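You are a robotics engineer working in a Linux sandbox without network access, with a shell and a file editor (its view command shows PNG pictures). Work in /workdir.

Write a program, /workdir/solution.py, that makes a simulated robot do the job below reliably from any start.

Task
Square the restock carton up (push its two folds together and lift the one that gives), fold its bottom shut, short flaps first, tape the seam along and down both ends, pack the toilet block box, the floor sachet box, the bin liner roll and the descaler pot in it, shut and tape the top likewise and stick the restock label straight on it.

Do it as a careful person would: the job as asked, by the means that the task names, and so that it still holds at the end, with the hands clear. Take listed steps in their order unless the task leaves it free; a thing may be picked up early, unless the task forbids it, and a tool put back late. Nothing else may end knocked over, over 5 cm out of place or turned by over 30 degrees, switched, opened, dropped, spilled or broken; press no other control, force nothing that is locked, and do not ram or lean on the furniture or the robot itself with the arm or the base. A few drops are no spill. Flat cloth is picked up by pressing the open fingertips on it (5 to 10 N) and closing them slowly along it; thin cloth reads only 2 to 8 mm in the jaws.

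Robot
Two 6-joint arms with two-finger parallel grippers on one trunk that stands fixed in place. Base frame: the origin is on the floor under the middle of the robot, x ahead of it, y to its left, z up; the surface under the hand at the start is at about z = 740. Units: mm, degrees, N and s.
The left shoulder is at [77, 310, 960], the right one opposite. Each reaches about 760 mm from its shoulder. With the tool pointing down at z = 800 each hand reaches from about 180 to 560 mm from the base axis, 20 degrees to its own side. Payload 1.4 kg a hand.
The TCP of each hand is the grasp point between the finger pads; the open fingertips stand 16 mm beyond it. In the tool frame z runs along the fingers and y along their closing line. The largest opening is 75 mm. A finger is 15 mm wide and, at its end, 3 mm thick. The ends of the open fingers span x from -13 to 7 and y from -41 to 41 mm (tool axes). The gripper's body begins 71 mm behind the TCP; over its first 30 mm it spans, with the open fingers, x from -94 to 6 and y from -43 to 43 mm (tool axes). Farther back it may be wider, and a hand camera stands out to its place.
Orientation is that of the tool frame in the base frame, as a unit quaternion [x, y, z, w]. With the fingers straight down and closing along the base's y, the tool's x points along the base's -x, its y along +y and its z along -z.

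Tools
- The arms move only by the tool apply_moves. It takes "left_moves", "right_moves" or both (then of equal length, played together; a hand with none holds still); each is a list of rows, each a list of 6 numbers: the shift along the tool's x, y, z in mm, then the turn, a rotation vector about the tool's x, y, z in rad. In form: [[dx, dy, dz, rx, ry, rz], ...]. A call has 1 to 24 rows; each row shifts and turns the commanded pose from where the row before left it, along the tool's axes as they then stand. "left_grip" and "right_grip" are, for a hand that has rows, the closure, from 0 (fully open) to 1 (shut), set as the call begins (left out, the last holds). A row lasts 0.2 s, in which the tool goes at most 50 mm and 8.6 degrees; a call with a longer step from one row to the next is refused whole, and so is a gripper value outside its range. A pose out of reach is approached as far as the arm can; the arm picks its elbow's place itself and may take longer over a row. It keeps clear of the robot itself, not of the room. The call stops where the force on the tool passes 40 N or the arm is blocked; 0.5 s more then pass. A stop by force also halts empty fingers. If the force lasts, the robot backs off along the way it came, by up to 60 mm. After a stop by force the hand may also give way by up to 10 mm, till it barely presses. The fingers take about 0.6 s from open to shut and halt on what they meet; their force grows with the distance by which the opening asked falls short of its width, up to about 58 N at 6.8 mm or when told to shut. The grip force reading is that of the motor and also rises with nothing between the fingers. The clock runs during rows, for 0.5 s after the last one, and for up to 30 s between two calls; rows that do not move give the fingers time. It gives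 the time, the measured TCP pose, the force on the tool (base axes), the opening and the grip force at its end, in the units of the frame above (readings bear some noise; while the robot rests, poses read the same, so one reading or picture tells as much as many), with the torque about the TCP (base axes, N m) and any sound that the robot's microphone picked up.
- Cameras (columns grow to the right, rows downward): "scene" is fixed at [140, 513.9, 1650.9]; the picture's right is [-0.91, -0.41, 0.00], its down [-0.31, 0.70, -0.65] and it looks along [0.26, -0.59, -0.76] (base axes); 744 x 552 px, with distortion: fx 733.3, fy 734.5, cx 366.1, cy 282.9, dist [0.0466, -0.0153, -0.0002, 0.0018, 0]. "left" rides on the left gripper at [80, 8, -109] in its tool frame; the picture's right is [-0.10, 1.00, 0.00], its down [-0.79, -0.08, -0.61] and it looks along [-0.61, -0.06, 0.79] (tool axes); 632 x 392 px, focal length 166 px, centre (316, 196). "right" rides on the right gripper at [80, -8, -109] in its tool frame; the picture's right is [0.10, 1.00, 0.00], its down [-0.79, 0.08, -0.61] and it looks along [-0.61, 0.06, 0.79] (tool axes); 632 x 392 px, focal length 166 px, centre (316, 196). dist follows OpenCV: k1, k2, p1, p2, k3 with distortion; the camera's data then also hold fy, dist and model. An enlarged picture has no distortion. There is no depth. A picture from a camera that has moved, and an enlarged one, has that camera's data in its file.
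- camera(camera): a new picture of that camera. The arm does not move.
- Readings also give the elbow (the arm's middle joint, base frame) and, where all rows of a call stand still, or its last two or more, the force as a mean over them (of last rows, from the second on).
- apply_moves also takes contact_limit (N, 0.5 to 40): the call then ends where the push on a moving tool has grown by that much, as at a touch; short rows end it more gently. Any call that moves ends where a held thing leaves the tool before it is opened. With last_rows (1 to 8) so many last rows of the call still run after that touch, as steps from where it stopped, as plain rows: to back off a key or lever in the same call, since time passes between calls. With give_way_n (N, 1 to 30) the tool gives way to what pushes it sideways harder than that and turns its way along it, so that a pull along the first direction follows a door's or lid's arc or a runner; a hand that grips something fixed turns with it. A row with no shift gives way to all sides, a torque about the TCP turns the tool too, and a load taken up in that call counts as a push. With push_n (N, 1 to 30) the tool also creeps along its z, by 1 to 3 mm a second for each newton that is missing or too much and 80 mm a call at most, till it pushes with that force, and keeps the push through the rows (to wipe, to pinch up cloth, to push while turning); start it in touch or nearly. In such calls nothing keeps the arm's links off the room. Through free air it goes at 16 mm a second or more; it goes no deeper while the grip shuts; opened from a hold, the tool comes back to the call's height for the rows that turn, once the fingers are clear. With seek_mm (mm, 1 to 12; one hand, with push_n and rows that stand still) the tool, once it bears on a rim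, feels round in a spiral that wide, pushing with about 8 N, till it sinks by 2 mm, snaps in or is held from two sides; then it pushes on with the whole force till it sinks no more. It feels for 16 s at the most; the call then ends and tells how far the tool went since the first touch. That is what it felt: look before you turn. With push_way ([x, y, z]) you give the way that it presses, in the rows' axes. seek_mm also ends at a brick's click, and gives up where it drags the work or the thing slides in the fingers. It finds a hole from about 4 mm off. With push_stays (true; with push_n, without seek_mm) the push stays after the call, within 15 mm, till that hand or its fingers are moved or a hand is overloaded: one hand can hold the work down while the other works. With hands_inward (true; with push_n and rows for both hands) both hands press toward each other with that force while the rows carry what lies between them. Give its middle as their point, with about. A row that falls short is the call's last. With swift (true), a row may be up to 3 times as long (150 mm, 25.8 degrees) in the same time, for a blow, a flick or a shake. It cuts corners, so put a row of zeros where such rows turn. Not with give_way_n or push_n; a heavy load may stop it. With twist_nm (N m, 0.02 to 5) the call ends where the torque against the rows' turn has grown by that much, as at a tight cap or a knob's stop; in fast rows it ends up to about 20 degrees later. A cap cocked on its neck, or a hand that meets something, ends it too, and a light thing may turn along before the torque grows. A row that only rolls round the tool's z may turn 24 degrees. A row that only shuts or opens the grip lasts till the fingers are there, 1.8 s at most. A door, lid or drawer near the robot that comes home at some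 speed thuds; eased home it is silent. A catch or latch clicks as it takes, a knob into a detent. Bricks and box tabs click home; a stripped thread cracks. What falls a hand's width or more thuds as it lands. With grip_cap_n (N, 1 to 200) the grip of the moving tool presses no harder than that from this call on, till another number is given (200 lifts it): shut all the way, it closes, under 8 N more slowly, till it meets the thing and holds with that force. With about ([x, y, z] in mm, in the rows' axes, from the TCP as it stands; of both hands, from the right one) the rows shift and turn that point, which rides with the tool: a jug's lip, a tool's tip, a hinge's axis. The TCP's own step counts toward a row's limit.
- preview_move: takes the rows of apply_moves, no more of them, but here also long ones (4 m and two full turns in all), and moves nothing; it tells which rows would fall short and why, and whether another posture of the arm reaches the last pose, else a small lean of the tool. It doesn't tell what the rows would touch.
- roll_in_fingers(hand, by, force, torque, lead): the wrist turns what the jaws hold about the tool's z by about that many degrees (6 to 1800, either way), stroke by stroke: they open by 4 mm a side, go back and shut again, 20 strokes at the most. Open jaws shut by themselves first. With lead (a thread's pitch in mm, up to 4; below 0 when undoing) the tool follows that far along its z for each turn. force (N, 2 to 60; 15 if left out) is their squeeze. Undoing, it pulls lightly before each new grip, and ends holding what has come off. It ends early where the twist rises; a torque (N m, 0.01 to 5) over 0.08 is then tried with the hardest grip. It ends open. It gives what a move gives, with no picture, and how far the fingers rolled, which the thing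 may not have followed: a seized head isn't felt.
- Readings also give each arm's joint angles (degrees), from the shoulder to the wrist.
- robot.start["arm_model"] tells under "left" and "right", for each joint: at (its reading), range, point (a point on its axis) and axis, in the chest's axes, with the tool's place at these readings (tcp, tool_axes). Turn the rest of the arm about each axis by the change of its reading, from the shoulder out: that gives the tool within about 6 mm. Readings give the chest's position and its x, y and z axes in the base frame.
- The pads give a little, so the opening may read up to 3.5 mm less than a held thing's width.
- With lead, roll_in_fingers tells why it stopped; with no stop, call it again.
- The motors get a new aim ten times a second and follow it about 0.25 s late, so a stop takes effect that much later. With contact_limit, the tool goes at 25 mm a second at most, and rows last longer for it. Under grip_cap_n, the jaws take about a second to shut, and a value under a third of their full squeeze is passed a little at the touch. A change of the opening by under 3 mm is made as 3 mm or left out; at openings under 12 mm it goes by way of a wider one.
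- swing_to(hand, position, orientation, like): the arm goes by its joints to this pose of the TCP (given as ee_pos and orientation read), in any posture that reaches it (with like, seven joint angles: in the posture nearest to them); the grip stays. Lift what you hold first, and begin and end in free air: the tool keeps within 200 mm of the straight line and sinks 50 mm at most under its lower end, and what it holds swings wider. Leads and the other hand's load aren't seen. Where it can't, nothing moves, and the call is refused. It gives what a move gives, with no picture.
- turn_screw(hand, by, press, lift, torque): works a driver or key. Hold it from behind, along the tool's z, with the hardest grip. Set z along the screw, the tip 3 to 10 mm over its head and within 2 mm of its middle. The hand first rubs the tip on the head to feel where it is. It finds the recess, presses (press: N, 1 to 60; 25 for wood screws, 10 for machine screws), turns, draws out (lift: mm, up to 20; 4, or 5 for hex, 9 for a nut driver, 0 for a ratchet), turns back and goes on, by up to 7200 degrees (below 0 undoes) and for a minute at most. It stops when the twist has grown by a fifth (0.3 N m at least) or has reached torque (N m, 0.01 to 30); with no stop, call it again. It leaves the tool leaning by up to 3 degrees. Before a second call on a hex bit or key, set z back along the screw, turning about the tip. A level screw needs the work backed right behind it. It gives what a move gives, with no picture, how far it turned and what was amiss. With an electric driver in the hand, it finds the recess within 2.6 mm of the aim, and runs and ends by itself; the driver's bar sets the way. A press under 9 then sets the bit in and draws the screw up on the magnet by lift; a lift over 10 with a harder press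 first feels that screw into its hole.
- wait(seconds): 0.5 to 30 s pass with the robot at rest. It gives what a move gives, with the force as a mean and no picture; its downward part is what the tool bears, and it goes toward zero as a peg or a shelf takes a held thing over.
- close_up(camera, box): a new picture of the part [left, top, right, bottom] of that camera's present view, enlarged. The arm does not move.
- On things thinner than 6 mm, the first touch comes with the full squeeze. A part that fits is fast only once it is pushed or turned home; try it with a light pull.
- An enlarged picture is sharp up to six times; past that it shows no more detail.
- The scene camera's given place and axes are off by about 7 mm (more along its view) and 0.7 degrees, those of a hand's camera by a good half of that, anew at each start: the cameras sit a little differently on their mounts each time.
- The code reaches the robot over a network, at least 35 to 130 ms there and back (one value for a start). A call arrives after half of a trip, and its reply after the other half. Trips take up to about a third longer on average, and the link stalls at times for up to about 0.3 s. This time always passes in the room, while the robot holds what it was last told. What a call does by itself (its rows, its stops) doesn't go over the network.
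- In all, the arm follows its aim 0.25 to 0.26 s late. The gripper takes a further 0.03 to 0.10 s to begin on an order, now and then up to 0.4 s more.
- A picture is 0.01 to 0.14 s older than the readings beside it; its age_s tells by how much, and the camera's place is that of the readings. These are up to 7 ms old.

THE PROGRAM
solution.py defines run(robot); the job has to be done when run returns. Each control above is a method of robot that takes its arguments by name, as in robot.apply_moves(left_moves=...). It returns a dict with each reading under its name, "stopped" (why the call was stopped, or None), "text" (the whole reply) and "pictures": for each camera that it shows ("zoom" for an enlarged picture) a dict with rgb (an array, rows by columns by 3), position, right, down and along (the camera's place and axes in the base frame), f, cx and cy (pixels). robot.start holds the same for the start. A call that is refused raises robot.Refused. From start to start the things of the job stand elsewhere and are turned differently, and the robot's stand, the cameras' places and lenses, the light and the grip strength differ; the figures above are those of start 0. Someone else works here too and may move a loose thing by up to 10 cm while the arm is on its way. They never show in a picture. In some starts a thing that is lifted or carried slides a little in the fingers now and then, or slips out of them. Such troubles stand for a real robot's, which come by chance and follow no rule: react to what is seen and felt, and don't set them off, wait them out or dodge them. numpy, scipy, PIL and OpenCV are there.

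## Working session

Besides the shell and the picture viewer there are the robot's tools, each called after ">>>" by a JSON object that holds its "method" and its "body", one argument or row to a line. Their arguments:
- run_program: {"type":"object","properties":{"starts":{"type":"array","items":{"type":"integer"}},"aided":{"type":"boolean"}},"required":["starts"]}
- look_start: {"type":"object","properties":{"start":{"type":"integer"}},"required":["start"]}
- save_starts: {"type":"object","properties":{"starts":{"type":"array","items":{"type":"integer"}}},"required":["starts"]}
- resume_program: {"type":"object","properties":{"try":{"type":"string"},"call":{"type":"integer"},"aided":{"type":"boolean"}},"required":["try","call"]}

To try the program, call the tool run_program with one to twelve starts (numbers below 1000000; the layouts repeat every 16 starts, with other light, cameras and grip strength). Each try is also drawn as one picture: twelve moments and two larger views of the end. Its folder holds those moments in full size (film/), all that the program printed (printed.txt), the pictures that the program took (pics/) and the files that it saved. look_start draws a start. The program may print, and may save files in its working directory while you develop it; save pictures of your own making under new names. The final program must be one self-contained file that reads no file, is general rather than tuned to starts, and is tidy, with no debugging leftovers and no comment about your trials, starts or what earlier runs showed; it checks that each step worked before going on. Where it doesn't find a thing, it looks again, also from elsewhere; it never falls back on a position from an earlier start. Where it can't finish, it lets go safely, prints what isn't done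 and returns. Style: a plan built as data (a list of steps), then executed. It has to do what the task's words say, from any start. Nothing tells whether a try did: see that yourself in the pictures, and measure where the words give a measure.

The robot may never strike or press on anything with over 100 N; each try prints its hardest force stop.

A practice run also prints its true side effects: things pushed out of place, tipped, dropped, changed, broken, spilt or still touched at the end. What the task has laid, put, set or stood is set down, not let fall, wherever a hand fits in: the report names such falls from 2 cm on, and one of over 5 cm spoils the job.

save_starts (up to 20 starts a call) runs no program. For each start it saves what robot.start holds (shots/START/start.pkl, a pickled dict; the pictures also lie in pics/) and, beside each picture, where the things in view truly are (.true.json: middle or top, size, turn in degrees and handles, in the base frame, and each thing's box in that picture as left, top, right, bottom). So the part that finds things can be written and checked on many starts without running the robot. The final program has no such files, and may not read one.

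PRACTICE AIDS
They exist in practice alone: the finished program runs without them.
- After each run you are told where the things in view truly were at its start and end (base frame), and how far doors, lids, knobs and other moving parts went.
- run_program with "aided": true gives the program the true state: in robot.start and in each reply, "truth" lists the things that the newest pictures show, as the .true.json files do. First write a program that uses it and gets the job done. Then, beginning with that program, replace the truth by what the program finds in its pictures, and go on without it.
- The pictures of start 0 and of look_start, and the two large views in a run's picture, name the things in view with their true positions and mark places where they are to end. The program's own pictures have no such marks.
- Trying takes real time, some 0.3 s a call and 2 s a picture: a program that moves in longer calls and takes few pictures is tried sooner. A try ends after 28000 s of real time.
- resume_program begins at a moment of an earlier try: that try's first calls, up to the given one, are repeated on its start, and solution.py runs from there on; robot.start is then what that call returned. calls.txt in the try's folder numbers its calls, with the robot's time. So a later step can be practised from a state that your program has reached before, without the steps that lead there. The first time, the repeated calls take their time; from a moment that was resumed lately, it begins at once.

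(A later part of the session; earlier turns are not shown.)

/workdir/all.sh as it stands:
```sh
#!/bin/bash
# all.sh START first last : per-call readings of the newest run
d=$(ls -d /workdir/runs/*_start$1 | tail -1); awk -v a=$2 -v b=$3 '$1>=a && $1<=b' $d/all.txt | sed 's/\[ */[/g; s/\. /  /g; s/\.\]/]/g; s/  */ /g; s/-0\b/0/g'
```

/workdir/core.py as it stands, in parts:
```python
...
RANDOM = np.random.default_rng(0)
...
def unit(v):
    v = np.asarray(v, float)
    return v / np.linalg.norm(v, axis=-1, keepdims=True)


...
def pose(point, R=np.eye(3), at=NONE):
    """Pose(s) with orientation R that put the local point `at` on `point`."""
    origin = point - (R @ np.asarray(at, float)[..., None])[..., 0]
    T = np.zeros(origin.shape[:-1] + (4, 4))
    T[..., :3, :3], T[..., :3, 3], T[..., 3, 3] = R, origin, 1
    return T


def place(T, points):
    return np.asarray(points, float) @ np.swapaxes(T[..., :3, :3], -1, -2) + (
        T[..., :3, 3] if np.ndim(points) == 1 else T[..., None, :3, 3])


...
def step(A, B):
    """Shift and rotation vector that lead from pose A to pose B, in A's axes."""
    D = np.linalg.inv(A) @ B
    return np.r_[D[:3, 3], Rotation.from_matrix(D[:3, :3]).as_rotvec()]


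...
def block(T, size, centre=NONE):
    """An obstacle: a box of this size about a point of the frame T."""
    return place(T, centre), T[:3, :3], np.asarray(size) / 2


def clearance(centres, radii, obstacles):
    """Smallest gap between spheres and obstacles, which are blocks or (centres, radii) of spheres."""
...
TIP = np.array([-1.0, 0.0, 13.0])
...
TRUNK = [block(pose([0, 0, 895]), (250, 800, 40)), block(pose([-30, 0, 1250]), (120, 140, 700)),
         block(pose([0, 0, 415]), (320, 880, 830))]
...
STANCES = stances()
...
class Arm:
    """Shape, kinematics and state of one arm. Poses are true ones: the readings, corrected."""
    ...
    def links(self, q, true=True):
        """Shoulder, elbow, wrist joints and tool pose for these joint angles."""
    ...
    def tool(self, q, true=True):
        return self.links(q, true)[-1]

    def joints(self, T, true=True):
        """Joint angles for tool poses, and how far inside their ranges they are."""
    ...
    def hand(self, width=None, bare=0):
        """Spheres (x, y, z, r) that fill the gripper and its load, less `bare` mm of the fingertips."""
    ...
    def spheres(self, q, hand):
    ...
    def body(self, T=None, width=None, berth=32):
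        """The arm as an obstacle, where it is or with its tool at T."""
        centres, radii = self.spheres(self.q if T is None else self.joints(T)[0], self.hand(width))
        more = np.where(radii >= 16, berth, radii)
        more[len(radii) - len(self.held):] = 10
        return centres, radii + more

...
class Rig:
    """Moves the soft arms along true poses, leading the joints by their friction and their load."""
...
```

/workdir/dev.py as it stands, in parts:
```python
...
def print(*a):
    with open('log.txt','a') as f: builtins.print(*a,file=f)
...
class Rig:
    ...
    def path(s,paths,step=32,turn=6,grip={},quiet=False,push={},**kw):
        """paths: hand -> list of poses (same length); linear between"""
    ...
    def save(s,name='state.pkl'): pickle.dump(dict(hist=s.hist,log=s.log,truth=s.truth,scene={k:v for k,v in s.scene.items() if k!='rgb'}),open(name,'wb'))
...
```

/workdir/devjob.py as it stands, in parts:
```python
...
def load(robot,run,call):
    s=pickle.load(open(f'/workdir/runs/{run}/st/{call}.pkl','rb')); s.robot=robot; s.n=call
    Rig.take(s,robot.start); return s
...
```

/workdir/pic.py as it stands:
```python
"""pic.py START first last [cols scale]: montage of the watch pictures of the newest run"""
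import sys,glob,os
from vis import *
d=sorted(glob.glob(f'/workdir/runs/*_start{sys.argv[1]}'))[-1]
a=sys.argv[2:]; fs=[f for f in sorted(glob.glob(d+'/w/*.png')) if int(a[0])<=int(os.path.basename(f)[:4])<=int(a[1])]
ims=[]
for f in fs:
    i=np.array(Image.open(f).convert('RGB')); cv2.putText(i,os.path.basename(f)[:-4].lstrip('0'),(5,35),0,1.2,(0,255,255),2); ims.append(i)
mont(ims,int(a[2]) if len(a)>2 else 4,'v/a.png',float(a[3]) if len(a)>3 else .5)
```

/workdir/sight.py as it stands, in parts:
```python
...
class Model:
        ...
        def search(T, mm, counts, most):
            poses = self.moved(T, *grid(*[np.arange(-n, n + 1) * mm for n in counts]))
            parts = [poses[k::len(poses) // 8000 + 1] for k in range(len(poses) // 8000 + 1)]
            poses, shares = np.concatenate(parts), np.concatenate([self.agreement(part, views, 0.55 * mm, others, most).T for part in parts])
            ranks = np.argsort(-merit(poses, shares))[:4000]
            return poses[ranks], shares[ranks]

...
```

```bash
cd /workdir; ./all.sh 14 197 208 | cut -c1-220; ./all.sh 9 208 220 | cut -c1-220; python3 pic.py 14 197 208 3 .5; cp v/a.png v/b.png; python3 pic.py 9 205 221 4 .5; python3 -c "
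from PIL import Image
a,b=Image.open('v/b.png'),Image.open('v/a.png'); c=Image.new('RGB',(max(a.width,b.width),a.height+b.height)); c.paste(a,(0,0)); c.paste(b,(0,a.height)); c.save('v/a.png')"
```

```text
198 417.8 | l [301 -67 895] e[1 0 -2] P[0 0 0] F[2 -2 -2] w30 q[66 14 142 -44 117 -6] | r [459 -340 933] e[0 1 -1] P[0 0 0] F[0 0 -2] w60 q[-29 25 104 53 42 99]
199 420.6 | l [301 -67 895] e[1 0 -2] P[0 0 0] F[3 -3 -2] w30 q[66 14 142 -44 117 -6] | r [512 -263 897] e[1 0 0] P[0 0 0] F[2 -2 0] w0 q[-18 52 76 69 32 82]
200 422.7 | l [315 -80 864] e[1 0 -3] P[0 0 0] F[-4 5 2] w30 q[65 24 139 -51 116 -6] | r [498 -250 864] e[0 0 -3] P[0 0 0] F[5 -4 -1] w0 q[-17 52 85 60 32 83]
201 423.8 | l [315 -80 864] e[1 0 -3] P[6 -5 0] F[-6 8 -1] w30 q[65 24 139 -51 116 -6] | r [497 -248 864] e[0 2 -3] P[-6 5 0] F[6 -6 0] w0 q[-16 52 85 59 31 84]
202 425.2 | l [331 -68 902] e[2 -1 2] P[5 -6 0] F[-4 2 -2] w30 q[57 14 141 -46 101 -6] | r [494 -254 894] e[0 2 -6] P[-5 6 0] F[5 -5 -1] w0 q[-17 47 87 64 32 94]
204 427.0 | l [355 -50 926] e[0 0 -4] P[4 -7 0] F[-3 2 -7] w30 q[42 11 139 -40 73 2] | r [489 -259 927] e[1 3 -3] P[-4 7 0] F[3 -1 -3] w0 q[-18 43 86 71 32 92]
205 428.8 | l [383 -50 960] e[10 -9 18] P[4 -7 0] F[-3 2 3] w30 q[31 17 131 -45 52 20] | r [474 -246 942] e[-10 19 0] P[-4 7 0] F[4 -3 -2] w0 q[-17 41 86 77 32 90]
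208 430.4 | l [384 -52 959] e[1 -2 -1] P[0 0 0] F[-6 2 0] w50 q[32 17 131 -45 52 19] | r [474 -246 943] e[-10 18 1] P[-4 7 0] F[3 -2 -2] w0 q[-17 41 85 77 32 90]
208 411.6 | l [346 -82 868] e[-1 1 1] P[0 0 0] F[-4 5 3] w30 q[68 26 137 -52 122 -21] | r [526 -260 860] e[0 -2 -7] P[0 0 0] F[3 -4 -2] w0 q[-18 66 59 73 31 82]
209 412.6 | l [348 -83 869] e[0 0 2] P[6 -6 0] F[-8 9 1] w30 q[68 26 136 -52 121 -21] | r [525 -260 861] e[-1 -1 -6] P[-6 6 0] F[10 -10 -1] w0 q[-17 65 59 73 32 82]
210 414.0 | l [364 -70 901] e[1 1 1] P[5 -6 0] F[-4 2 -3] w30 q[60 16 139 -47 107 -20] | r [522 -262 891] e[-1 1 -9] P[-5 6 0] F[9 -9 -4] w0 q[-19 58 76 58 19 90]
212 415.7 | l [389 -53 929] e[1 0 -1] P[4 -7 0] F[-4 5 -3] w30 q[45 10 138 -40 79 -12] | r [516 -267 923] e[0 1 -7] P[-4 7 0] F[4 -5 -2] w0 q[-20 54 75 65 19 88]
213 417.5 | l [405 -42 938] e[-2 1 -4] P[3 -7 0] F[-7 7 0] w30 q[33 14 132 -37 55 5] | r [510 -267 935] e[-1 3 -7] P[-3 7 0] F[5 -5 -2] w0 q[-20 52 76 67 19 87]
215 419.4 | l [423 -35 938] e[-1 0 -2] P[3 -8 0] F[-7 7 0] w30 q[25 25 124 -41 37 25] | r [505 -268 931] e[-1 3 -9] P[-3 8 0] F[7 -9 0] w0 q[-20 52 78 67 19 86]
216 421.2 | l [438 -29 924] e[1 -1 2] P[2 -8 0] F[-3 6 1] w30 q[22 37 119 -55 30 51] | r [505 -266 917] e[-1 2 -5] P[-2 8 0] F[2 -7 1] w0 q[-20 53 79 64 19 87]
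218 422.9 | l [464 -12 891] e[-1 -3 10] P[2 -8 0] F[-7 8 4] w30 q[18 46 113 -58 25 49] | r [534 -248 879] e[0 2 -2] P[-2 8 0] F[-2 -5 2] w0 q[-17 58 77 49 18 98]
219 425.4 | l [459 6 920] e[0 0 0] P[0 0 0] F[5 -2 -4] w30 q[16 39 116 -53 23 48] | r [539 -267 906] e[0 -1 -3] P[0 0 0] F[-4 4 -1] w0 q[-19 59 69 62 19 92]
```

View /workdir/v/a.png

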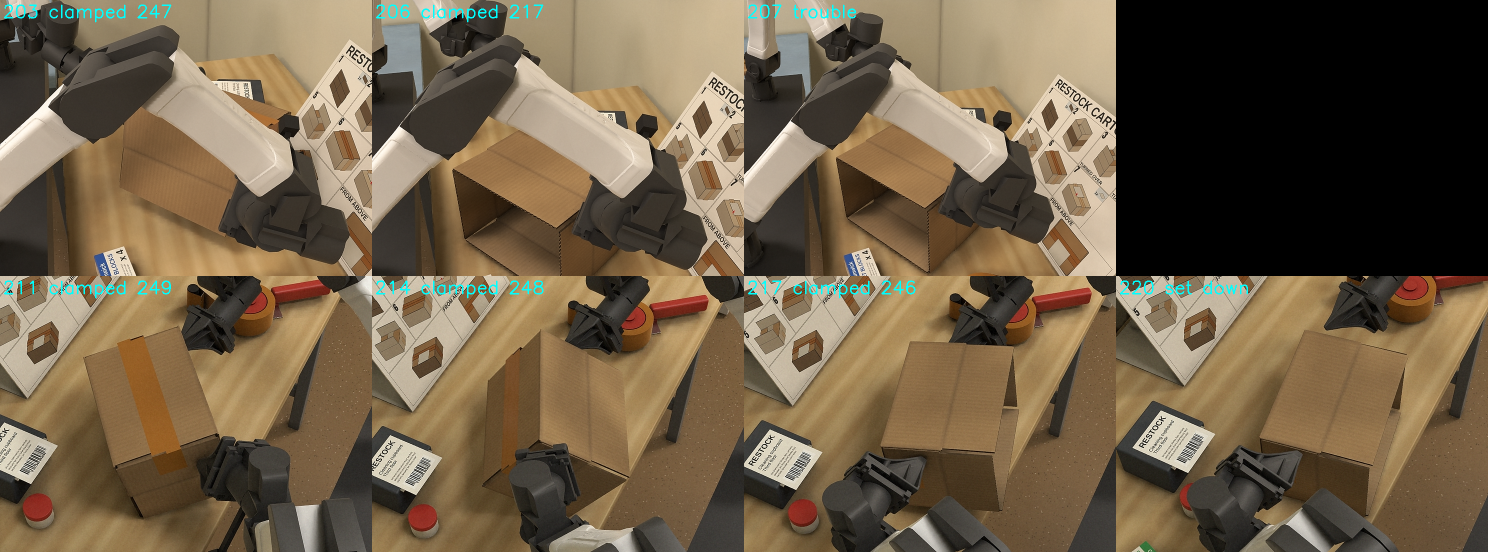

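```bash
cd /workdir
cp solution.py sol_full.py; cat solution.py; cat > solution.py <<'E'
import os
os.environ['OMP_NUM_THREADS']=os.environ['OPENBLAS_NUM_THREADS']='1'
import sys,pickle
sys.path.insert(0,'/workdir')
from core import *
def run(robot):
    rig=Rig(robot); a=rig.left; rng=np.random.default_rng(int(os.getcwd().split('start')[-1])); out=[]
    q0=a.read.copy(); T0=a.tool(q0)
    while len(out)<110:
        p=rng.uniform([120,-170,750],[330,480,1120]); R=STANCES[rng.integers(len(STANCES))]
        way=unit([1,rng.uniform(-.6,.6),rng.uniform(-.5,.7)])
        Ts=pose(p+np.outer(np.linspace(170,0,18),way),R,TIP)
        q,room=a.joints(Ts)
        if room.min()<6 or np.abs(np.diff(q,axis=0)).max()>15: continue
        g=clearance(*a.spheres(q,a.hand(75)),TRUNK)
        if g[0]<70 or g[-1]>-10: continue
        via=a.tool(np.linspace(q0,q[0],7)[1:-1]); path=np.r_[[T0],via,Ts]
        try: r=robot.preview_move(left_moves=[step(x,y).tolist() for x,y in zip(path,path[1:])])
        except robot.Refused as e: out.append((None,str(e))); continue
        out.append((q,r['text']))
    pickle.dump(out,open('probe.pkl','wb'))
E
```

```text
import os,sys; os.environ['OMP_NUM_THREADS']=os.environ['OPENBLAS_NUM_THREADS']='1'; sys.path.insert(0,'/workdir')
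from devjob import *
cv2.setNumThreads(1)
@guard
def run(robot):
    j=fresh(robot); execute(j,0)
```

>>> {"method": "run_program", "body": {
  "starts": [0,1]
}}

```text
start 0: the program ran to its end; ended at 6 s after 110 calls; force stops 0; side effects: none; picture: runs/063_start0/film.png
truly, at the start (base frame, mm): restock carton middle [420.0, -135.0, 742.0], turned -90.0 degrees; toilet block box middle [415.0, 100.0, 760.0], turned 28.0 degrees; restock carton inside top [375.0, -135.0, 828.0], turned -90.0 degrees; floor sachet box middle [458.0, 237.0, 758.0], turned 58.0 degrees; bin liner roll middle [613.0, -26.0, 758.0], turned -118.0 degrees; descaler pot middle [323.0, 236.0, 760.0], turned -176.0 degrees; restock label middle [595.0, 115.0, 815.0], turned -90.0 degrees; restock carton back bottom flap middle [326.0, -305.0, 752.0], turned to 0.0 degrees (shut 90.0, open 0.0); red tape gun middle [449.0, -571.0, 769.0], turned 10.0 degrees; restock carton back wall middle [420.0, -305.0, 752.0], turned to 178.0 degrees (shut 90.0, open 0.0); restock carton back top flap middle [514.0, -305.0, 752.0], turned to 0.0 degrees (shut 90.0, open 0.0); restock carton front bottom flap middle [326.0, -135.0, 742.0], turned to 0.0 degrees (shut 90.0, open 0.0)
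truly, at the end (base frame, mm): restock carton middle [420.0, -135.0, 742.0], turned -90.0 degrees; toilet block box middle [415.0, 100.0, 760.0], turned 28.0 degrees; restock carton inside top [375.0, -135.0, 828.0], turned -90.0 degrees; floor sachet box middle [458.0, 237.0, 758.0], turned 58.0 degrees; bin liner roll middle [613.0, -26.0, 758.0], turned -118.0 degrees; descaler pot middle [323.0, 236.0, 760.0], turned -176.0 degrees; restock label middle [595.0, 115.0, 815.0], turned -90.0 degrees; restock carton back bottom flap middle [326.0, -305.0, 752.0], turned to 0.0 degrees (shut 90.0, open 0.0); red tape gun middle [449.0, -571.0, 769.0], turned 10.0 degrees; restock carton back wall middle [420.0, -305.0, 752.0], turned to 178.0 degrees (shut 90.0, open 0.0); restock carton back top flap middle [514.0, -305.0, 752.0], turned to 0.0 degrees (shut 90.0, open 0.0); restock carton front bottom flap middle [326.0, -135.0, 742.0], turned to 0.0 degrees (shut 90.0, open 0.0)
truly, parts that move: restock carton back bottom flap turns from 90 (shut) to 0 (open) degrees: 0 at the start, 0 to 0 on the way, 0 at the end; restock carton back wall turns from 90 (shut) to 0 (open) degrees: 178 at the start, 178 to 178 on the way, 178 at the end; restock carton back top flap turns from 90 (shut) to 0 (open) degrees: 0 at the start, 0 to 0 on the way, 0 at the end; restock carton front bottom flap turns from 90 (shut) to 0 (open) degrees: 0 at the start, 0 to 0 on the way, 0 at the end

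start 1: the program ran to its end; ended at 10 s after 110 calls; force stops 0; side effects: none; picture: runs/063_start1/film.png
truly, at the start (base frame, mm): restock carton middle [494.0, -76.0, 742.0], turned -60.0 degrees; toilet block box middle [417.0, 139.0, 760.0], turned -17.0 degrees; restock carton inside top [456.0, -98.0, 828.0], turned -60.0 degrees; floor sachet box middle [554.0, 183.0, 758.0], turned 84.0 degrees; bin liner roll middle [458.0, 308.0, 758.0], turned -130.0 degrees; descaler pot middle [576.0, 290.0, 760.0], turned 150.0 degrees; restock label middle [748.0, 93.0, 815.0], turned -67.0 degrees; restock carton left bottom flap middle [399.0, -90.0, 749.0], turned to 0.0 degrees (shut 90.0, open 0.0); restock carton front bottom flap middle [413.0, -123.0, 742.0], turned to 0.0 degrees (shut 90.0, open 0.0); restock carton left wall middle [477.0, -46.0, 749.0], turned to 2.0 degrees (shut 90.0, open 0.0); restock carton back bottom flap middle [497.0, -270.0, 752.0], turned to 0.0 degrees (shut 90.0, open 0.0); restock carton left top flap middle [555.0, -1.0, 749.0], turned to 0.0 degrees (shut 90.0, open 0.0); restock carton back wall middle [578.0, -224.0, 752.0], turned to 178.0 degrees (shut 90.0, open 0.0); restock carton front top flap middle [576.0, -30.0, 742.0], turned to 0.0 degrees (shut 90.0, open 0.0); restock carton back top flap middle [660.0, -177.0, 752.0], turned to 0.0 degrees (shut 90.0, open 0.0)
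truly, at the end (base frame, mm): restock carton middle [494.0, -76.0, 742.0], turned -60.0 degrees; toilet block box middle [417.0, 139.0, 760.0], turned -17.0 degrees; restock carton inside top [456.0, -98.0, 828.0], turned -60.0 degrees; floor sachet box middle [554.0, 183.0, 758.0], turned 84.0 degrees; bin liner roll middle [458.0, 308.0, 758.0], turned -130.0 degrees; descaler pot middle [576.0, 290.0, 760.0], turned 150.0 degrees; restock label middle [748.0, 93.0, 815.0], turned -67.0 degrees; restock carton left bottom flap middle [399.0, -90.0, 749.0], turned to 0.0 degrees (shut 90.0, open 0.0); restock carton front bottom flap middle [413.0, -123.0, 742.0], turned to 0.0 degrees (shut 90.0, open 0.0); restock carton left wall middle [477.0, -46.0, 749.0], turned to 2.0 degrees (shut 90.0, open 0.0); restock carton back bottom flap middle [497.0, -270.0, 752.0], turned to 0.0 degrees (shut 90.0, open 0.0); restock carton left top flap middle [555.0, -1.0, 749.0], turned to 0.0 degrees (shut 90.0, open 0.0); restock carton back wall middle [578.0, -224.0, 752.0], turned to 178.0 degrees (shut 90.0, open 0.0); restock carton front top flap middle [576.0, -30.0, 742.0], turned to 0.0 degrees (shut 90.0, open 0.0); restock carton back top flap middle [660.0, -177.0, 752.0], turned to 0.0 degrees (shut 90.0, open 0.0)
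truly, parts that move: restock carton left bottom flap turns from 90 (shut) to 0 (open) degrees: 0 at the start, 0 to 0 on the way, 0 at the end; restock carton front bottom flap turns from 90 (shut) to 0 (open) degrees: 0 at the start, 0 to 0 on the way, 0 at the end; restock carton left wall turns from 90 (shut) to 0 (open) degrees: 2 at the start, 2 to 2 on the way, 2 at the end; restock carton back bottom flap turns from 90 (shut) to 0 (open) degrees: 0 at the start, 0 to 0 on the way, 0 at the end; restock carton left top flap turns from 90 (shut) to 0 (open) degrees: 0 at the start, 0 to 0 on the way, 0 at the end; restock carton back wall turns from 90 (shut) to 0 (open) degrees: 178 at the start, 178 to 178 on the way, 178 at the end; restock carton front top flap turns from 90 (shut) to 0 (open) degrees: 0 at the start, 0 to 0 on the way, 0 at the end; restock carton back top flap turns from 90 (shut) to 0 (open) degrees: 0 at the start, 0 to 0 on the way, 0 at the end
```

```bash
cd /workdir; cp sol_full.py solution.py; cat > b1.py <<'E'
import pickle,re,collections
from core import *
np.set_printoptions(precision=0,suppress=True,linewidth=200)
D=[x for s in (0,1) for x in pickle.load(open(f'runs/063_start{s}/probe.pkl','rb'))]
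print(len(D),sum(q is None for q,_ in D))
for q,t in D[:4]: print(t[:700]); print()
E
python3 b1.py
```

```text
220 0
left hand would fall short: row 21, 22, 23 (row 21: the arm would meet the robot's body; short by 10.0 mm and 0.0 degrees; no clear posture reaches the last pose from here)

left hand would fall short: row 17, 18, 19, 20, 21, 22, 23 (row 17: the arm would meet the robot's body; short by 9.0 mm and 0.0 degrees; no clear posture reaches the last pose from here)

left hand would fall short: row 21, 22, 23 (row 21: the arm would meet the robot's body; short by 4.0 mm and 0.0 degrees; no clear posture reaches the last pose from here; it does with the tool turned by [4.0, 13.0, -7.0] degrees about the base axes)

every row is in reach
```

```bash
cd /workdir; cat > b1.py <<'E'
import pickle,re,collections
from core import *
np.set_printoptions(precision=0,suppress=True,linewidth=200)
D=[x for s in (0,1) for x in pickle.load(open(f'runs/063_start{s}/probe.pkl','rb'))]
a=Arm('left'); B=[];F=[]
c=collections.Counter()
for q,t in D:
    m=re.search(r"row ([\d, ]+) \(row (\d+): ([^;]+); short by ([\d.]+)",t)
    if not m: c['free']+=1; F.append(q[-1]); continue
    c[m[3]]+=1
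    k=int(m[2])-6
    if 'body' in m[3] and k>0:
        f=min(float(m[4])/10,1); B.append(q[k]*(1-f)+q[k-1]*f); F.append(q[k-1]*1.3-q[k]*.3)
    elif k<=0: c['early']+=1
print(c); B=np.array(B);F=np.array(F)
pickle.dump((B,F),open('sv/body.pkl','wb'))
if __name__=='__main__':
    rows=[]
    for q in B:
        C,r=a.spheres(q,a.hand(75))
        g=np.array([[clearance(C[i:i+1],r[i:i+1],[o]) for o in TRUNK] for i in range(len(r))])
        i,o=np.unravel_index(g.argmin(),g.shape)
        rows.append((o,i,g.min(),*C[i],r[i]))
    rows=np.array(rows)
    for o in range(3):
        R=rows[rows[:,0]==o]; print('block',o,len(R),np.percentile(R[:,2],[0,10,50,90,100]) if len(R) else '')
    import matplotlib; matplotlib.use('Agg'); import matplotlib.pyplot as P
E
python3 b1.py 2>&1 | tail -8
```

```text
block 0 65 [-34. -25.  -6.  15.  59.]
block 1 3 [-64. -62. -55. -55. -55.]
block 2 70 [-23.  -2.   8.  20.  31.]
Traceback (most recent call last):
  File "/workdir/b1.py", line 27, in <module>
    import matplotlib; matplotlib.use('Agg'); import matplotlib.pyplot as P
    ^^^^^^^^^^^^^^^^^
ModuleNotFoundError: No module named 'matplotlib'
```

```bash
cd /workdir; sed -i '/matplotlib/d' b1.py; python3 b1.py | head -1; cat > b2.py <<'E'
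import pickle
from core import *
np.set_printoptions(precision=0,suppress=True,linewidth=200)
B,F=pickle.load(open('sv/body.pkl','rb')); a=Arm('left')
def pts(Q):
    sh,el,kn,wr,T=a.links(Q)
    return dict(el=el,kn=kn,wr=wr,body=place(T,[-44,0,-85]),tcp=T[:,:3,3],cam=place(T,[87,8,-123]))
P=pts(B)
C,r=a.spheres(B,a.hand(75))
g=clearance(C,r,TRUNK)
for i in np.argsort(P['tcp'][:,2])[::3]:
    print(f'{g[i]:4.0f}',*[f'{k}{P[k][i]}'.replace('.','') for k in ('tcp','body','wr','kn','cam')])
E
python3 b2.py
```

```text
Counter({"the arm would meet the robot's body": 138, 'free': 59, 'the arm would meet the other arm': 23, 'early': 21})
  -0 tcp[257 397 754] body[235 435 839] wr[235 435 920] kn[235 435 994] cam[293 317 877]
   4 tcp[320 321 761] body[252 383 788] wr[200 415 843] kn[181 399 912] cam[263 306 900]
   9 tcp[215 236 772] body[247 158 817] wr[256 111 882] kn[283  85 946] cam[189 226 920]
   2 tcp[231 345 781] body[259 307 865] wr[264 247 919] kn[287 241 989] cam[183 206 815]
 -23 tcp[306  79 787] body[258 100 867] wr[189 117 907] kn[155 165 952] cam[158 104 773]
  10 tcp[326  86 790] body[243  54 825] wr[182  54 879] kn[168  83 945] cam[277 146 920]
  -2 tcp[315  48 793] body[310 109 866] wr[269 154 920] kn[224 185 970] cam[177  91 837]
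   2 tcp[243 442 794] body[279 401 873] wr[283 340 927] kn[ 274  339 1000] cam[182 311 837]
 -24 tcp[202 372 795] body[230 283 819] wr[222 213 860] kn[256 194 922] cam[122 299 901]
   3 tcp[196 100 798] body[253 162 843] wr[277 204 909] kn[282 202 982] cam[164 130 942]
  11 tcp[241 321 799] body[237 261 874] wr[240 245 953] kn[ 248  242 1027] cam[272 378 935]
  -5 tcp[319 257 804] body[300 176 851] wr[250 117 876] kn[260 108 948] cam[176 211 807]
  15 tcp[284 336 807] body[295 410 868] wr[268 463 922] kn[280 473 994] cam[161 388 877]
   6 tcp[282 384 809] body[232 452 853] wr[208 494 918] kn[220 510 989] cam[290 390 960]
  -2 tcp[234 157 812] body[280 214 874] wr[288 284 914] kn[295 284 988] cam[179 296 830]
  10 tcp[240 227 819] body[226 249 911] wr[197 234 985] kn[ 180  242 1057] cam[156 132 901]
   7 tcp[209 105 823] body[259 164 879] wr[304 180 945] kn[ 334  166 1011] cam[263  48 952]
   7 tcp[174 -97 826] body[230 -68 898] wr[242 -37 972] kn[ 232  -19 1043] cam[106 -36 946]
  -7 tcp[324 436 827] body[273 502 874] wr[203 535 900] kn[190 514 969] cam[174 427 817]
   9 tcp[214 224 832] body[218 284 906] wr[222 301 986] kn[ 226  301 1059] cam[211 164 970]
   8 tcp[ 295 -129  835] body[ 214 -134  887] wr[ 169 -118  952] kn[ 162  -91 1021] cam[296 -66 972]
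 -12 tcp[293 -12 836] body[210 -45 871] wr[149 -45 925] kn[144 -26 996] cam[244  47 966]
  11 tcp[200  86 838] body[262  62 906] wr[294  70 981] kn[ 306   58 1052] cam[197 167 965]
   9 tcp[248 183 840] body[245 278 828] wr[258 355 853] kn[314 370 898] cam[290 269 956]
  12 tcp[243 213 843] body[210 133 883] wr[214  72 938] kn[243  30 991] cam[326 152 952]
  22 tcp[312 123 847] body[290  89 933] wr[239  57 988] kn[ 234   63 1061] cam[168  85 872]
  21 tcp[206 159 851] body[229 126 937] wr[ 261  134 1012] kn[ 276  122 1083] cam[282 252 943]
  30 tcp[279 123 855] body[224  74 916] wr[194  58 991] kn[ 194   59 1064] cam[ 288  160 1001]
   8 tcp[300 306 857] body[239 378 841] wr[189 437 866] kn[205 454 936] cam[235 369 977]
  29 tcp[218 232 858] body[232 175 933] wr[ 213  148 1008] kn[ 217  143 1081] cam[128 252 977]
  19 tcp[195  84 860] body[218  98 952] wr[ 207   85 1032] kn[ 210   81 1105] cam[108  17 963]
   1 tcp[207  78 863] body[195 124 946] wr[ 215  181 1001] kn[ 197  195 1070] cam[306 186 896]
 -28 tcp[233 290 864] body[205 308 954] wr[ 153  339 1008] kn[ 116  324 1070] cam[110 375 882]
 -15 tcp[237 158 865] body[189 120 939] wr[128 120 993] kn[ 119  146 1062] cam[121 238 921]
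   7 tcp[ 255 -154  869] body[ 189 -121  929] wr[161 -67 984] kn[ 146  -15 1034] cam[291 -32 950]
  -8 tcp[196 199 872] body[197 293 889] wr[222 359 930] kn[274 378 978] cam[278 248 989]
   8 tcp[248 272 880] body[210 185 888] wr[170 127 928] kn[192  92 989] cam[ 188  234 1013]
 -24 tcp[137 210 887] body[146 137 948] wr[ 157  105 1022] kn[ 171   79 1090] cam[ 170  243 1030]
 -25 tcp[211 184 890] body[131 163 937] wr[ 72 179 992] kn[  70  207 1060] cam[167 280 998]
   6 tcp[ 321 -125  895] body[ 253 -115  962] wr[ 176 -115  987] kn[ 163  -70 1044] cam[ 177 -135  850]
 -10 tcp[178 188 904] body[151 233 984] wr[ 126  299 1025] kn[  86  299 1087] cam[149 335 893]
 -17 tcp[241 209 914] body[194 126 919] wr[133  79 944] kn[149  29 996] cam[ 117  204 1000]
 -10 tcp[237 405 918] body[242 344 991] wr[ 217  278 1032] kn[ 191  281 1101] cam[134 295 922]
   4 tcp[195 253 927] body[186 345 952] wr[ 173  404 1006] kn[ 200  429 1070] cam[ 163  282 1071]
 -11 tcp[200 365 966] body[164 278 952] wr[128 209 977] kn[ 163  162 1021] cam[ 149  290 1087]
 -64 tcp[ 183   67 1062] body[  88   65 1075] wr[  18   97 1100] kn[  26  138 1161] cam[ 120  185 1133]
```

```bash
cd /workdir; cat > b3.py <<'E'
import pickle
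from core import *
np.set_printoptions(precision=0,suppress=True,linewidth=200)
B,F=pickle.load(open('sv/body.pkl','rb')); a=Arm('left')
hand=a.hand(75); Q=np.r_[B,F]; C,r=a.spheres(Q,hand); n=len(B)
grp=np.r_[[0]*3,[1]*5,[2]*3,[3]*34,[4]*6,[5,5,6,7,7,7]]
def gaps(p,detail=False):
    obs=[block(pose([0,0,p[1]/2]),(2*p[0],1100,p[1])),block(pose([0,0,(p[3]+800)/2]),(2*p[2],2*p[15],p[3]-800)),block(pose([0,0,(p[6]+800)/2]),(2*p[4],2*p[5],p[6]-800))]
    rr=r+np.r_[-999,p[7:14]][grp]
    if detail: return np.array([[clearance(C[:,grp==k],rr[grp==k],[o]) for o in obs] for k in range(8)])
    return clearance(C,rr,obs)
def res(p):
    g=gaps(p); return np.r_[g[:n],g[n:].clip(None,0),(p[7:14])*.05]
best=None
for t in range(12):
    p0=np.r_[160,830,125,915,30,70,1300,np.zeros(8),400]+RANDOM.normal(size=16)*np.r_[[20]*4,30,30,200,[10]*8,30]
    s=optimize.least_squares(res,p0,loss='soft_l1',f_scale=3,diff_step=None,x_scale=10,jac=lambda p:np.transpose([(res(p+e)-res(p-e))/2 for e in np.eye(16)]),max_nfev=60)
    print(round(s.cost),s.x)
    if best is None or s.cost<best.cost: best=s
p=best.x; g=gaps(p); print(np.percentile(g[:n],[0,5,25,50,75,95,100]),np.sort(g[n:])[:10])
d=gaps(p,True)[:,:,:n].reshape(24,n).argmin(0); print(np.bincount(d,minlength=24).reshape(8,3))
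sh,el,kn,wr,T=a.links(Q)
for i in np.flatnonzero(np.abs(g[:n])>14): print(round(g[i]),divmod(d[i],3),T[i,:3,3],place(T[i],[-44,0,-85]),wr[i],kn[i],place(T[i],[87,8,-123]),Q[i])
E
python3 b3.py
```

```text
2225 [ 206.  901.  140.  948.   20.   98. 1561.  -37.  -54.  -42.  -65.  -43.  -48.  -30.  -12.  389.]
2225 [ 201.  897.  136.  940.   20.   60. 1284.  -30.  -48.  -37.  -99.  -39.  -44.  -31.  -10.  419.]
2226 [ 198.  894.  133.  937.   18.   45. 1457.  -28.  -45.  -34.  -63.  -36.  -41.  -27.   15.  459.]
2141 [ 111.  867.  154.  852.  -39.   85. 1242.   -1.    5.   13.    9.    0.    5.    0.   17.  423.]
2556 [ 188.  901.  286.  846.  212.   18. 1322.  -59.  -56.  -33.  -49.  -50.  -38.  -29.    0.  406.]
2311 [ 172.  868.  107.  911.  -11.   25. 1416.  -27.  -16.   -8.  -31.   -6.  -15.   -4.    2.  433.]
2241 [ 192.  887.  126.  941.    4.   84. 1261.  -32.  -38.  -28.  -53.  -30.  -34.  -23.   -6.  374.]
2171 [ 201.  897.  135.  943.   22.   49. 1577.  -34.  -48.  -37.  -64.  -39.  -43.  -30.  -14.  405.]
2376 [ 183.  878.  117.  921.   -9.  113. 1297.  -10.  -29.  -19.  -46.  -19.  -25.  -12.    4.  404.]
2436 [ 161.  858.   96.  906.  -30.   76. 1240.   -6.   -3.    4.   -0.   -4.   -3.    1.  -12.  347.]
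2207 [  306.   999.   266.  1059. -1119.  2093.  1403.  -150.  -153.  -141.  -146.  -155.  -146.  -133.     6.   497.]
2267 [ 161.  858.   97.  906.  -22.   20. 1423.   -5.   -4.    3.  -41.    8.   -3.   -4.  -19.  365.]
[-18.  -5.  -2.   0.   2.  28. 103.] [-19. -16. -13. -11. -10.  -7.  -5.  -4.  -4.  -3.]
[[ 0  0  0]
 [ 0  0  0]
 [ 0  8  3]
 [ 8 82  0]
 [ 1  4  0]
 [ 0  0  0]
 [10 22  0]
 [ 0  0  0]]
27 (np.int64(6), np.int64(0)) [251. 346. 865.] [240. 378. 954.] [ 195.  394. 1020.] [ 172.  378. 1089.] [111. 350. 920.] [-35. -25. 155.  27.  61. -13.]
22 (np.int64(3), np.int64(1)) [239. 275. 890.] [252. 370. 896.] [231. 445. 921.] [276. 482. 966.] [134. 356. 963.] [-40.  31. 133.  68.  30. -26.]
18 (np.int64(3), np.int64(0)) [174. 226. 899.] [181. 219. 994.] [ 192.  249. 1069.] [ 192.  249. 1142.] [210. 351. 976.] [ 21. -28. 144.  65.  66. -78.]
15 (np.int64(3), np.int64(1)) [202. 332. 835.] [248. 262. 881.] [253. 202. 936.] [ 285.  186. 1000.] [126. 258. 942.] [ 27.  20. 139.  50. 130.  24.]
17 (np.int64(6), np.int64(0)) [268. 338. 892.] [234. 347. 981.] [ 174.  348. 1035.] [ 125.  327. 1087.] [119. 328. 910.] [-23. -48. 163.  19.  73.  -4.]
51 (np.int64(6), np.int64(0)) [282. 271. 915.] [ 252.  244. 1002.] [ 194.  227. 1057.] [ 154.  249. 1114.] [134. 273. 941.] [ 28. -37. 154.  25. 121.   9.]
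18 (np.int64(6), np.int64(0)) [257. 285. 856.] [235. 227. 929.] [183. 196. 984.] [ 165.  211. 1053.] [116. 292. 911.] [ 40. -17. 160.  18. 135.   4.]
103 (np.int64(6), np.int64(0)) [255. 390. 976.] [ 221.  380. 1065.] [ 169.  349. 1120.] [ 119.  327. 1169.] [133. 304. 994.] [-24. -51. 145.  38.  95.  17.]
-18 (np.int64(3), np.int64(0)) [223. 130. 877.] [146. 118. 932.] [101. 134. 998.] [  94.  161. 1067.] [ 217.  208. 1006.] [ 76. -19. 157.  20. 119. -70.]
34 (np.int64(6), np.int64(0)) [237. 405. 918.] [242. 344. 991.] [ 217.  278. 1032.] [ 191.  281. 1101.] [134. 295. 922.] [  8. -28. 153.  34. 148.  30.]
54 (np.int64(6), np.int64(0)) [251. 414. 968.] [ 241.  340. 1028.] [ 205.  272. 1053.] [ 156.  281. 1108.] [135. 320. 943.] [ 11. -40. 156.  22. 155.   9.]
30 (np.int64(3), np.int64(1)) [219. 245. 939.] [144. 191. 966.] [ 103.  147. 1021.] [ 113.  111. 1084.] [ 222.  186. 1078.] [ 74.  -8. 144.  73. 129. -72.]
15 (np.int64(6), np.int64(1)) [178. 188. 904.] [151. 233. 984.] [ 126.  299. 1025.] [  86.  299. 1087.] [149. 335. 893.] [  1. -68. 165.  50.  37. -63.]
32 (np.int64(3), np.int64(1)) [213. 297. 915.] [ 182.  285. 1005.] [ 163.  312. 1079.] [ 148.  311. 1151.] [ 215.  418. 1006.] [  -7.  -44.  147.   65.   69. -108.]
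17 (np.int64(3), np.int64(1)) [205. 250. 925.] [179. 338. 952.] [ 151.  392. 1007.] [ 168.  409. 1077.] [ 148.  266. 1064.] [-45. -18. 154.  63.  45.  40.]
20 (np.int64(3), np.int64(0)) [195. 253. 927.] [186. 345. 952.] [ 173.  404. 1006.] [ 200.  429. 1070.] [ 163.  282. 1071.] [-43.  -7. 148.  69.  50.  36.]
-17 (np.int64(3), np.int64(0)) [211. 184. 890.] [131. 163. 937.] [ 72. 179. 992.] [  70.  207. 1060.] [167. 280. 998.] [ 84. -35. 166.  26. 134. -48.]
42 (np.int64(3), np.int64(1)) [207. 268. 925.] [ 171.  245. 1011.] [ 161.  258. 1090.] [ 148.  264. 1163.] [ 246.  356. 1041.] [  22.  -42.  144.   67.   84. -100.]
```

```bash
cd /workdir; ./all.sh 2 176 182 | cut -c1-200; cat > b3.py <<'E'
import pickle
from core import *
np.set_printoptions(precision=0,suppress=True,linewidth=200)
B,F=pickle.load(open('sv/body.pkl','rb')); a=Arm('left')
hand=a.hand(75); Q=np.r_[B,F]; C,r=a.spheres(Q,hand); n=len(B)
grp=np.r_[[0]*3,[1]*5,[2]*3,[3]*34,[4]*6,[5,5,6,7,7,7]]
sh,el,kn,wr,T=a.links(Q)
u=unit(el-sh); t=((C-sh[:,None])*u[:,None]).sum(-1).clip(0,264); dup=np.linalg.norm(C-sh[:,None]-t[...,None]*u[:,None],axis=-1); dup[:,grp<2]=999
def dist(o):
    d=np.abs(C-o[0])-o[2]; return np.linalg.norm(d.clip(0),axis=-1)+d.max(-1).clip(None,0)
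def gaps(p):
    obs=[block(pose([0,0,p[1]/2]),(2*p[0],1100,p[1])),block(pose([0,0,(p[3]+800)/2]),(2*p[2],2*p[15],p[3]-800)),block(pose([0,0,(p[6]+800)/2]),(2*p[4],2*p[5],p[6]-800))]
    rr=r+np.r_[-999,p[7:14]][grp]
    cyl=np.stack([np.hypot(C[...,0]-60,C[...,1]-300)-p[16],C[...,2]-p[17]],-1); cyl=np.linalg.norm(cyl.clip(0),axis=-1)+cyl.max(-1).clip(None,0); cyl[:,grp<2]=999
    return np.array([dist(o) for o in obs]+[dup-p[14],cyl])-rr
def res(p):
    g=gaps(p).min((0,2)); return np.r_[g[:n],g[n:].clip(None,0),(p[7:14])*.15]
best=None
for t in range(16):
    p0=np.r_[160,830,125,915,20,70,1300,np.zeros(7),45,400,50,960]+RANDOM.normal(size=18)*np.r_[[20]*4,30,30,200,[8]*8,30,10,20]
    s=optimize.least_squares(res,p0,loss='soft_l1',f_scale=3,x_scale=10,jac=lambda p:np.transpose([(res(p+e)-res(p-e))/2 for e in np.eye(18)]),max_nfev=50)
    if best is None or s.cost<best.cost: best=s; print(round(s.cost),s.x)
p=best.x; G=gaps(p); g=G.min((0,2)); print(np.percentile(g[:n],[0,5,25,50,75,95,100]),np.sort(g[n:])[:10])
o,k=G.min(2).argmin(0),grp[G.min(0).argmin(1)]
M=np.zeros((8,5),int); np.add.at(M,(k[:n],o[:n]),1); print(M)
for i in np.flatnonzero(np.abs(g[:n])>12): print(round(g[i]),k[i],o[i],T[i,:3,3],place(T[i],[-44,0,-85]),wr[i],kn[i],place(T[i],[87,8,-123]),Q[i])
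E
python3 b3.py
```

```text
177 359.9 | l [276 -73 895] e[-3 3 -2] P[0 0 0] F[1 2 3] w30 q[77 16 130 -17 135 -5] | r [438 -350 939] e[-1 0 0] P[0 0 0] F[3 -3 -1] w60 q[-32 25 104 57 42 95]
178 363.6 | l [276 -75 897] e[-2 2 0] P[0 0 0] F[0 2 0] w30 q[77 16 129 -17 135 -5] | r [495 -267 898] e[1 0 1] P[0 0 0] F[-4 2 1] w0 q[-18 54 75 58 19 10]
181 366.2 | l [276 -74 887] e[0 0 0] P[0 0 0] F[-1 0 -1] w30 q[77 17 130 -19 135 -5] | r [493 -267 883] e[0 -1 0] P[0 0 0] F[-2 0 1] w0 q[-18 55 76 57 19 9]
979 [ 160.  856.   89.  881.  -26.   23. 1561.   -0.   -1.    5.  -18.    7.   -2.   14.   44.  377.   40.  954.]
346 [ 573.  626.  157.  852.  -28.   18. 1303.    0.    2.    9.    8.    0.    1.    3.   41.  428.   37.  944.]
[-11.  -4.  -1.   0.   2.   4.  10.] [-4. -3. -3. -2. -2. -2. -1. -1. -1. -1.]
[[ 0  0  0  0  0]
 [ 0  0  0  0  0]
 [ 0  8  3  2  0]
 [ 0 74  0  6  0]
 [ 0  8  0  1  0]
 [ 0  0  0  0  0]
 [ 0 22  0 11  2]
 [ 0  1  0  0  0]]
```

```bash
cd /workdir
cp core.py core_v3.py; cp scene.py scene_v3.py; cp job.py job_v3.py; cp carton.py carton_v3.py; grep -n "spheres(" core.py sight.py scene.py job.py | cut -c1-200; cat gall.sh g7.py ghost.py
```

```text
core.py:242:    def spheres(self, q, hand):
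core.py:256:        centres, radii = self.spheres(self.q if T is None else self.joints(T)[0], self.hand(width))
core.py:272:                gap[alive] = np.minimum(gap[alive], clearance(*self.spheres(q[alive, k], hand), obstacles[k]))
core.py:294:        tight = clearance(*self.spheres(ends, hand), obstacles) - 3
core.py:298:            return clearance(*self.spheres(q, hand), obstacles) >= (tight + away / 12).min(1).clip(None, want)
sight.py:44:            centres, radii = arm.spheres(arm.q, arm.hand())
scene.py:143:        if clearance(*self.right.spheres(self.right.q, self.right.hand()), [self.left.body(goals[0])]) < 60:
scene.py:156:            gaps = clearance(*arm.spheres(q, arm.hand()), obstacles)
#!/bin/bash
export OMP_NUM_THREADS=1; (python3 g6.py ${1:-99} 0 1 2 3 4 5 6 7 > v/g1.txt 2>&1 & python3 g6.py ${1:-99} 8 9 10 11 12 13 14 15 > v/g2.txt 2>&1; wait); cat v/g1.txt v/g2.txt | sed -E 's/\[(8|18|20)\] bend:l0\.[0-9]+ //g; s/carr:/c/g; s/pack:/p/g; s/\[27\].* ([0-9]+s)/\1/'; date
from ghost import *
def upto(L,n,loud=False):
    g=Ghost(L)
    for k,(name,f,args,_) in enumerate(PLAN[:n+1]):
        if not k: continue
        g.loud=loud and k==n
        try: f(g,*args)
        except Failed as x: print('FAILED',k,x); return g
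    return g
def top(g,name):
    import cv2
    im=np.full((700,900,3),255,np.uint8)
    P=lambda p:(int(450-p[1]*.6),int(650-p[0]*.6))
    for c,R,h in g.room()[1:]+g.shape():
        pts=np.array([c+R@(h*s) for s in np.transpose(grid([-1,1],[-1,1],[-1,1]))]); hull=cv2.convexHull(np.array([P(p) for p in pts.clip(-3000,3000)]))
        cv2.polylines(im,[hull],True,(0,0,0),1)
    cv2.polylines(im,[np.array([P(p) for p in place(g.at['table'],rectangle(-325,325,-600,600,0))])],True,(0,150,0),1)
    for n,T in g.at.items(): cv2.putText(im,n[:4],P(T[:3,3]),0,.45,(255,0,0),1)
    for a in g.arms:
        for c,r in zip(*a.spheres(a.q,a.hand())): cv2.circle(im,P(c),int(r*.6),(0,0,255),1)
    cv2.imwrite(name,im); return im
if __name__=='__main__':
    orig=Arm.route
    def route(s,goal,obs,hand,want=25):
        try: return orig(s,goal,obs,hand,want)
        except Failed:
            ends=np.array([s.joints(s.aim)[0],s.joints(goal)[0]]); print('ends',ends,clearance(*s.spheres(ends,hand),obs),s.aim[:3,3],goal[:3,3]); raise
    Arm.route=route
    ims=[top(upto(L,99),'v/t.png') for L in (0,5,11,13)]
    cv2.imwrite('v/a.png',np.vstack([np.hstack(ims[:2]),np.hstack(ims[2:])]))
"""kinematic ghost of the Job, for planning studies"""
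import os,traceback,sys,numpy as np,builtins,pickle
sys.path.insert(0,'/workdir')
from job import *
np.set_printoptions(precision=1,suppress=True,linewidth=200)
class Ghost(Job):
    def __init__(s,L=None):
        s.take=lambda r:r; s.rest=lambda a:None
        Job.__init__(s,type('R',(),{'start':{}})); del s.rest
        s.scores=[]; s.heard='snap rip'; s.loud=False
        for a in s.arms:
            a.read=a.joints(pose([300,400*a.side,1000],leaning(0,15,0)))[0]; a.width=40; s.rest(a)
            a.eye=pose([80,8*a.side,-109],axes([-.605,-.06*a.side,.794],[-.098*a.side,.995,0])); a.focal=166
        if L is not None: s.at=pickle.load(open('/workdir/sv/at.pkl','rb'))[L]
    def note(s,*a):
        keys=[x if isinstance(x,str) else None for x in a]
        if 'score' in keys: s.scores.append((a[0],a[1][0],round(float(a[keys.index('score')+1]),2)))
        if s.loud: print('  ',*a)
    def watch(s,*a,**k): pass
    roller=sighted=watch
    def glance(s,*a,**k): return [0]
    def shows(s,v,p,c): return 0 if c=='white' else 1
    def settle(s,*a): pass
    realign=settle
    def locate(s,*a,**k): return True
    def move(s,tracks,push=None,width=None,**k):
        for a,t in tracks.items():
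            t=np.reshape(t,(-1,4,4)); q,room=a.joints(t)
            if room.min()<3:
                s.scores.append(('LOW',a.name[0],round(float(room.min()),1)))
                if room.min()<1 and os.environ.get('V'): print('   low',a.name,q[room.argmin()],[f.lineno for f in traceback.extract_stack() if f.filename.endswith(('job.py','scene.py'))])
            a.aim=t[-1]; a.read=q[-1]-a.offset
            if width and a in width: a.width=width[a] or {25:47,200:20}.get(k.get('grip_cap_n'),3 if len(t)==1 else 0)
Model.agreement=lambda s,p,*a: np.ones((2,len(p)))
Model.fit=lambda s,v,T,*a: (T,np.ones(2),2)
```

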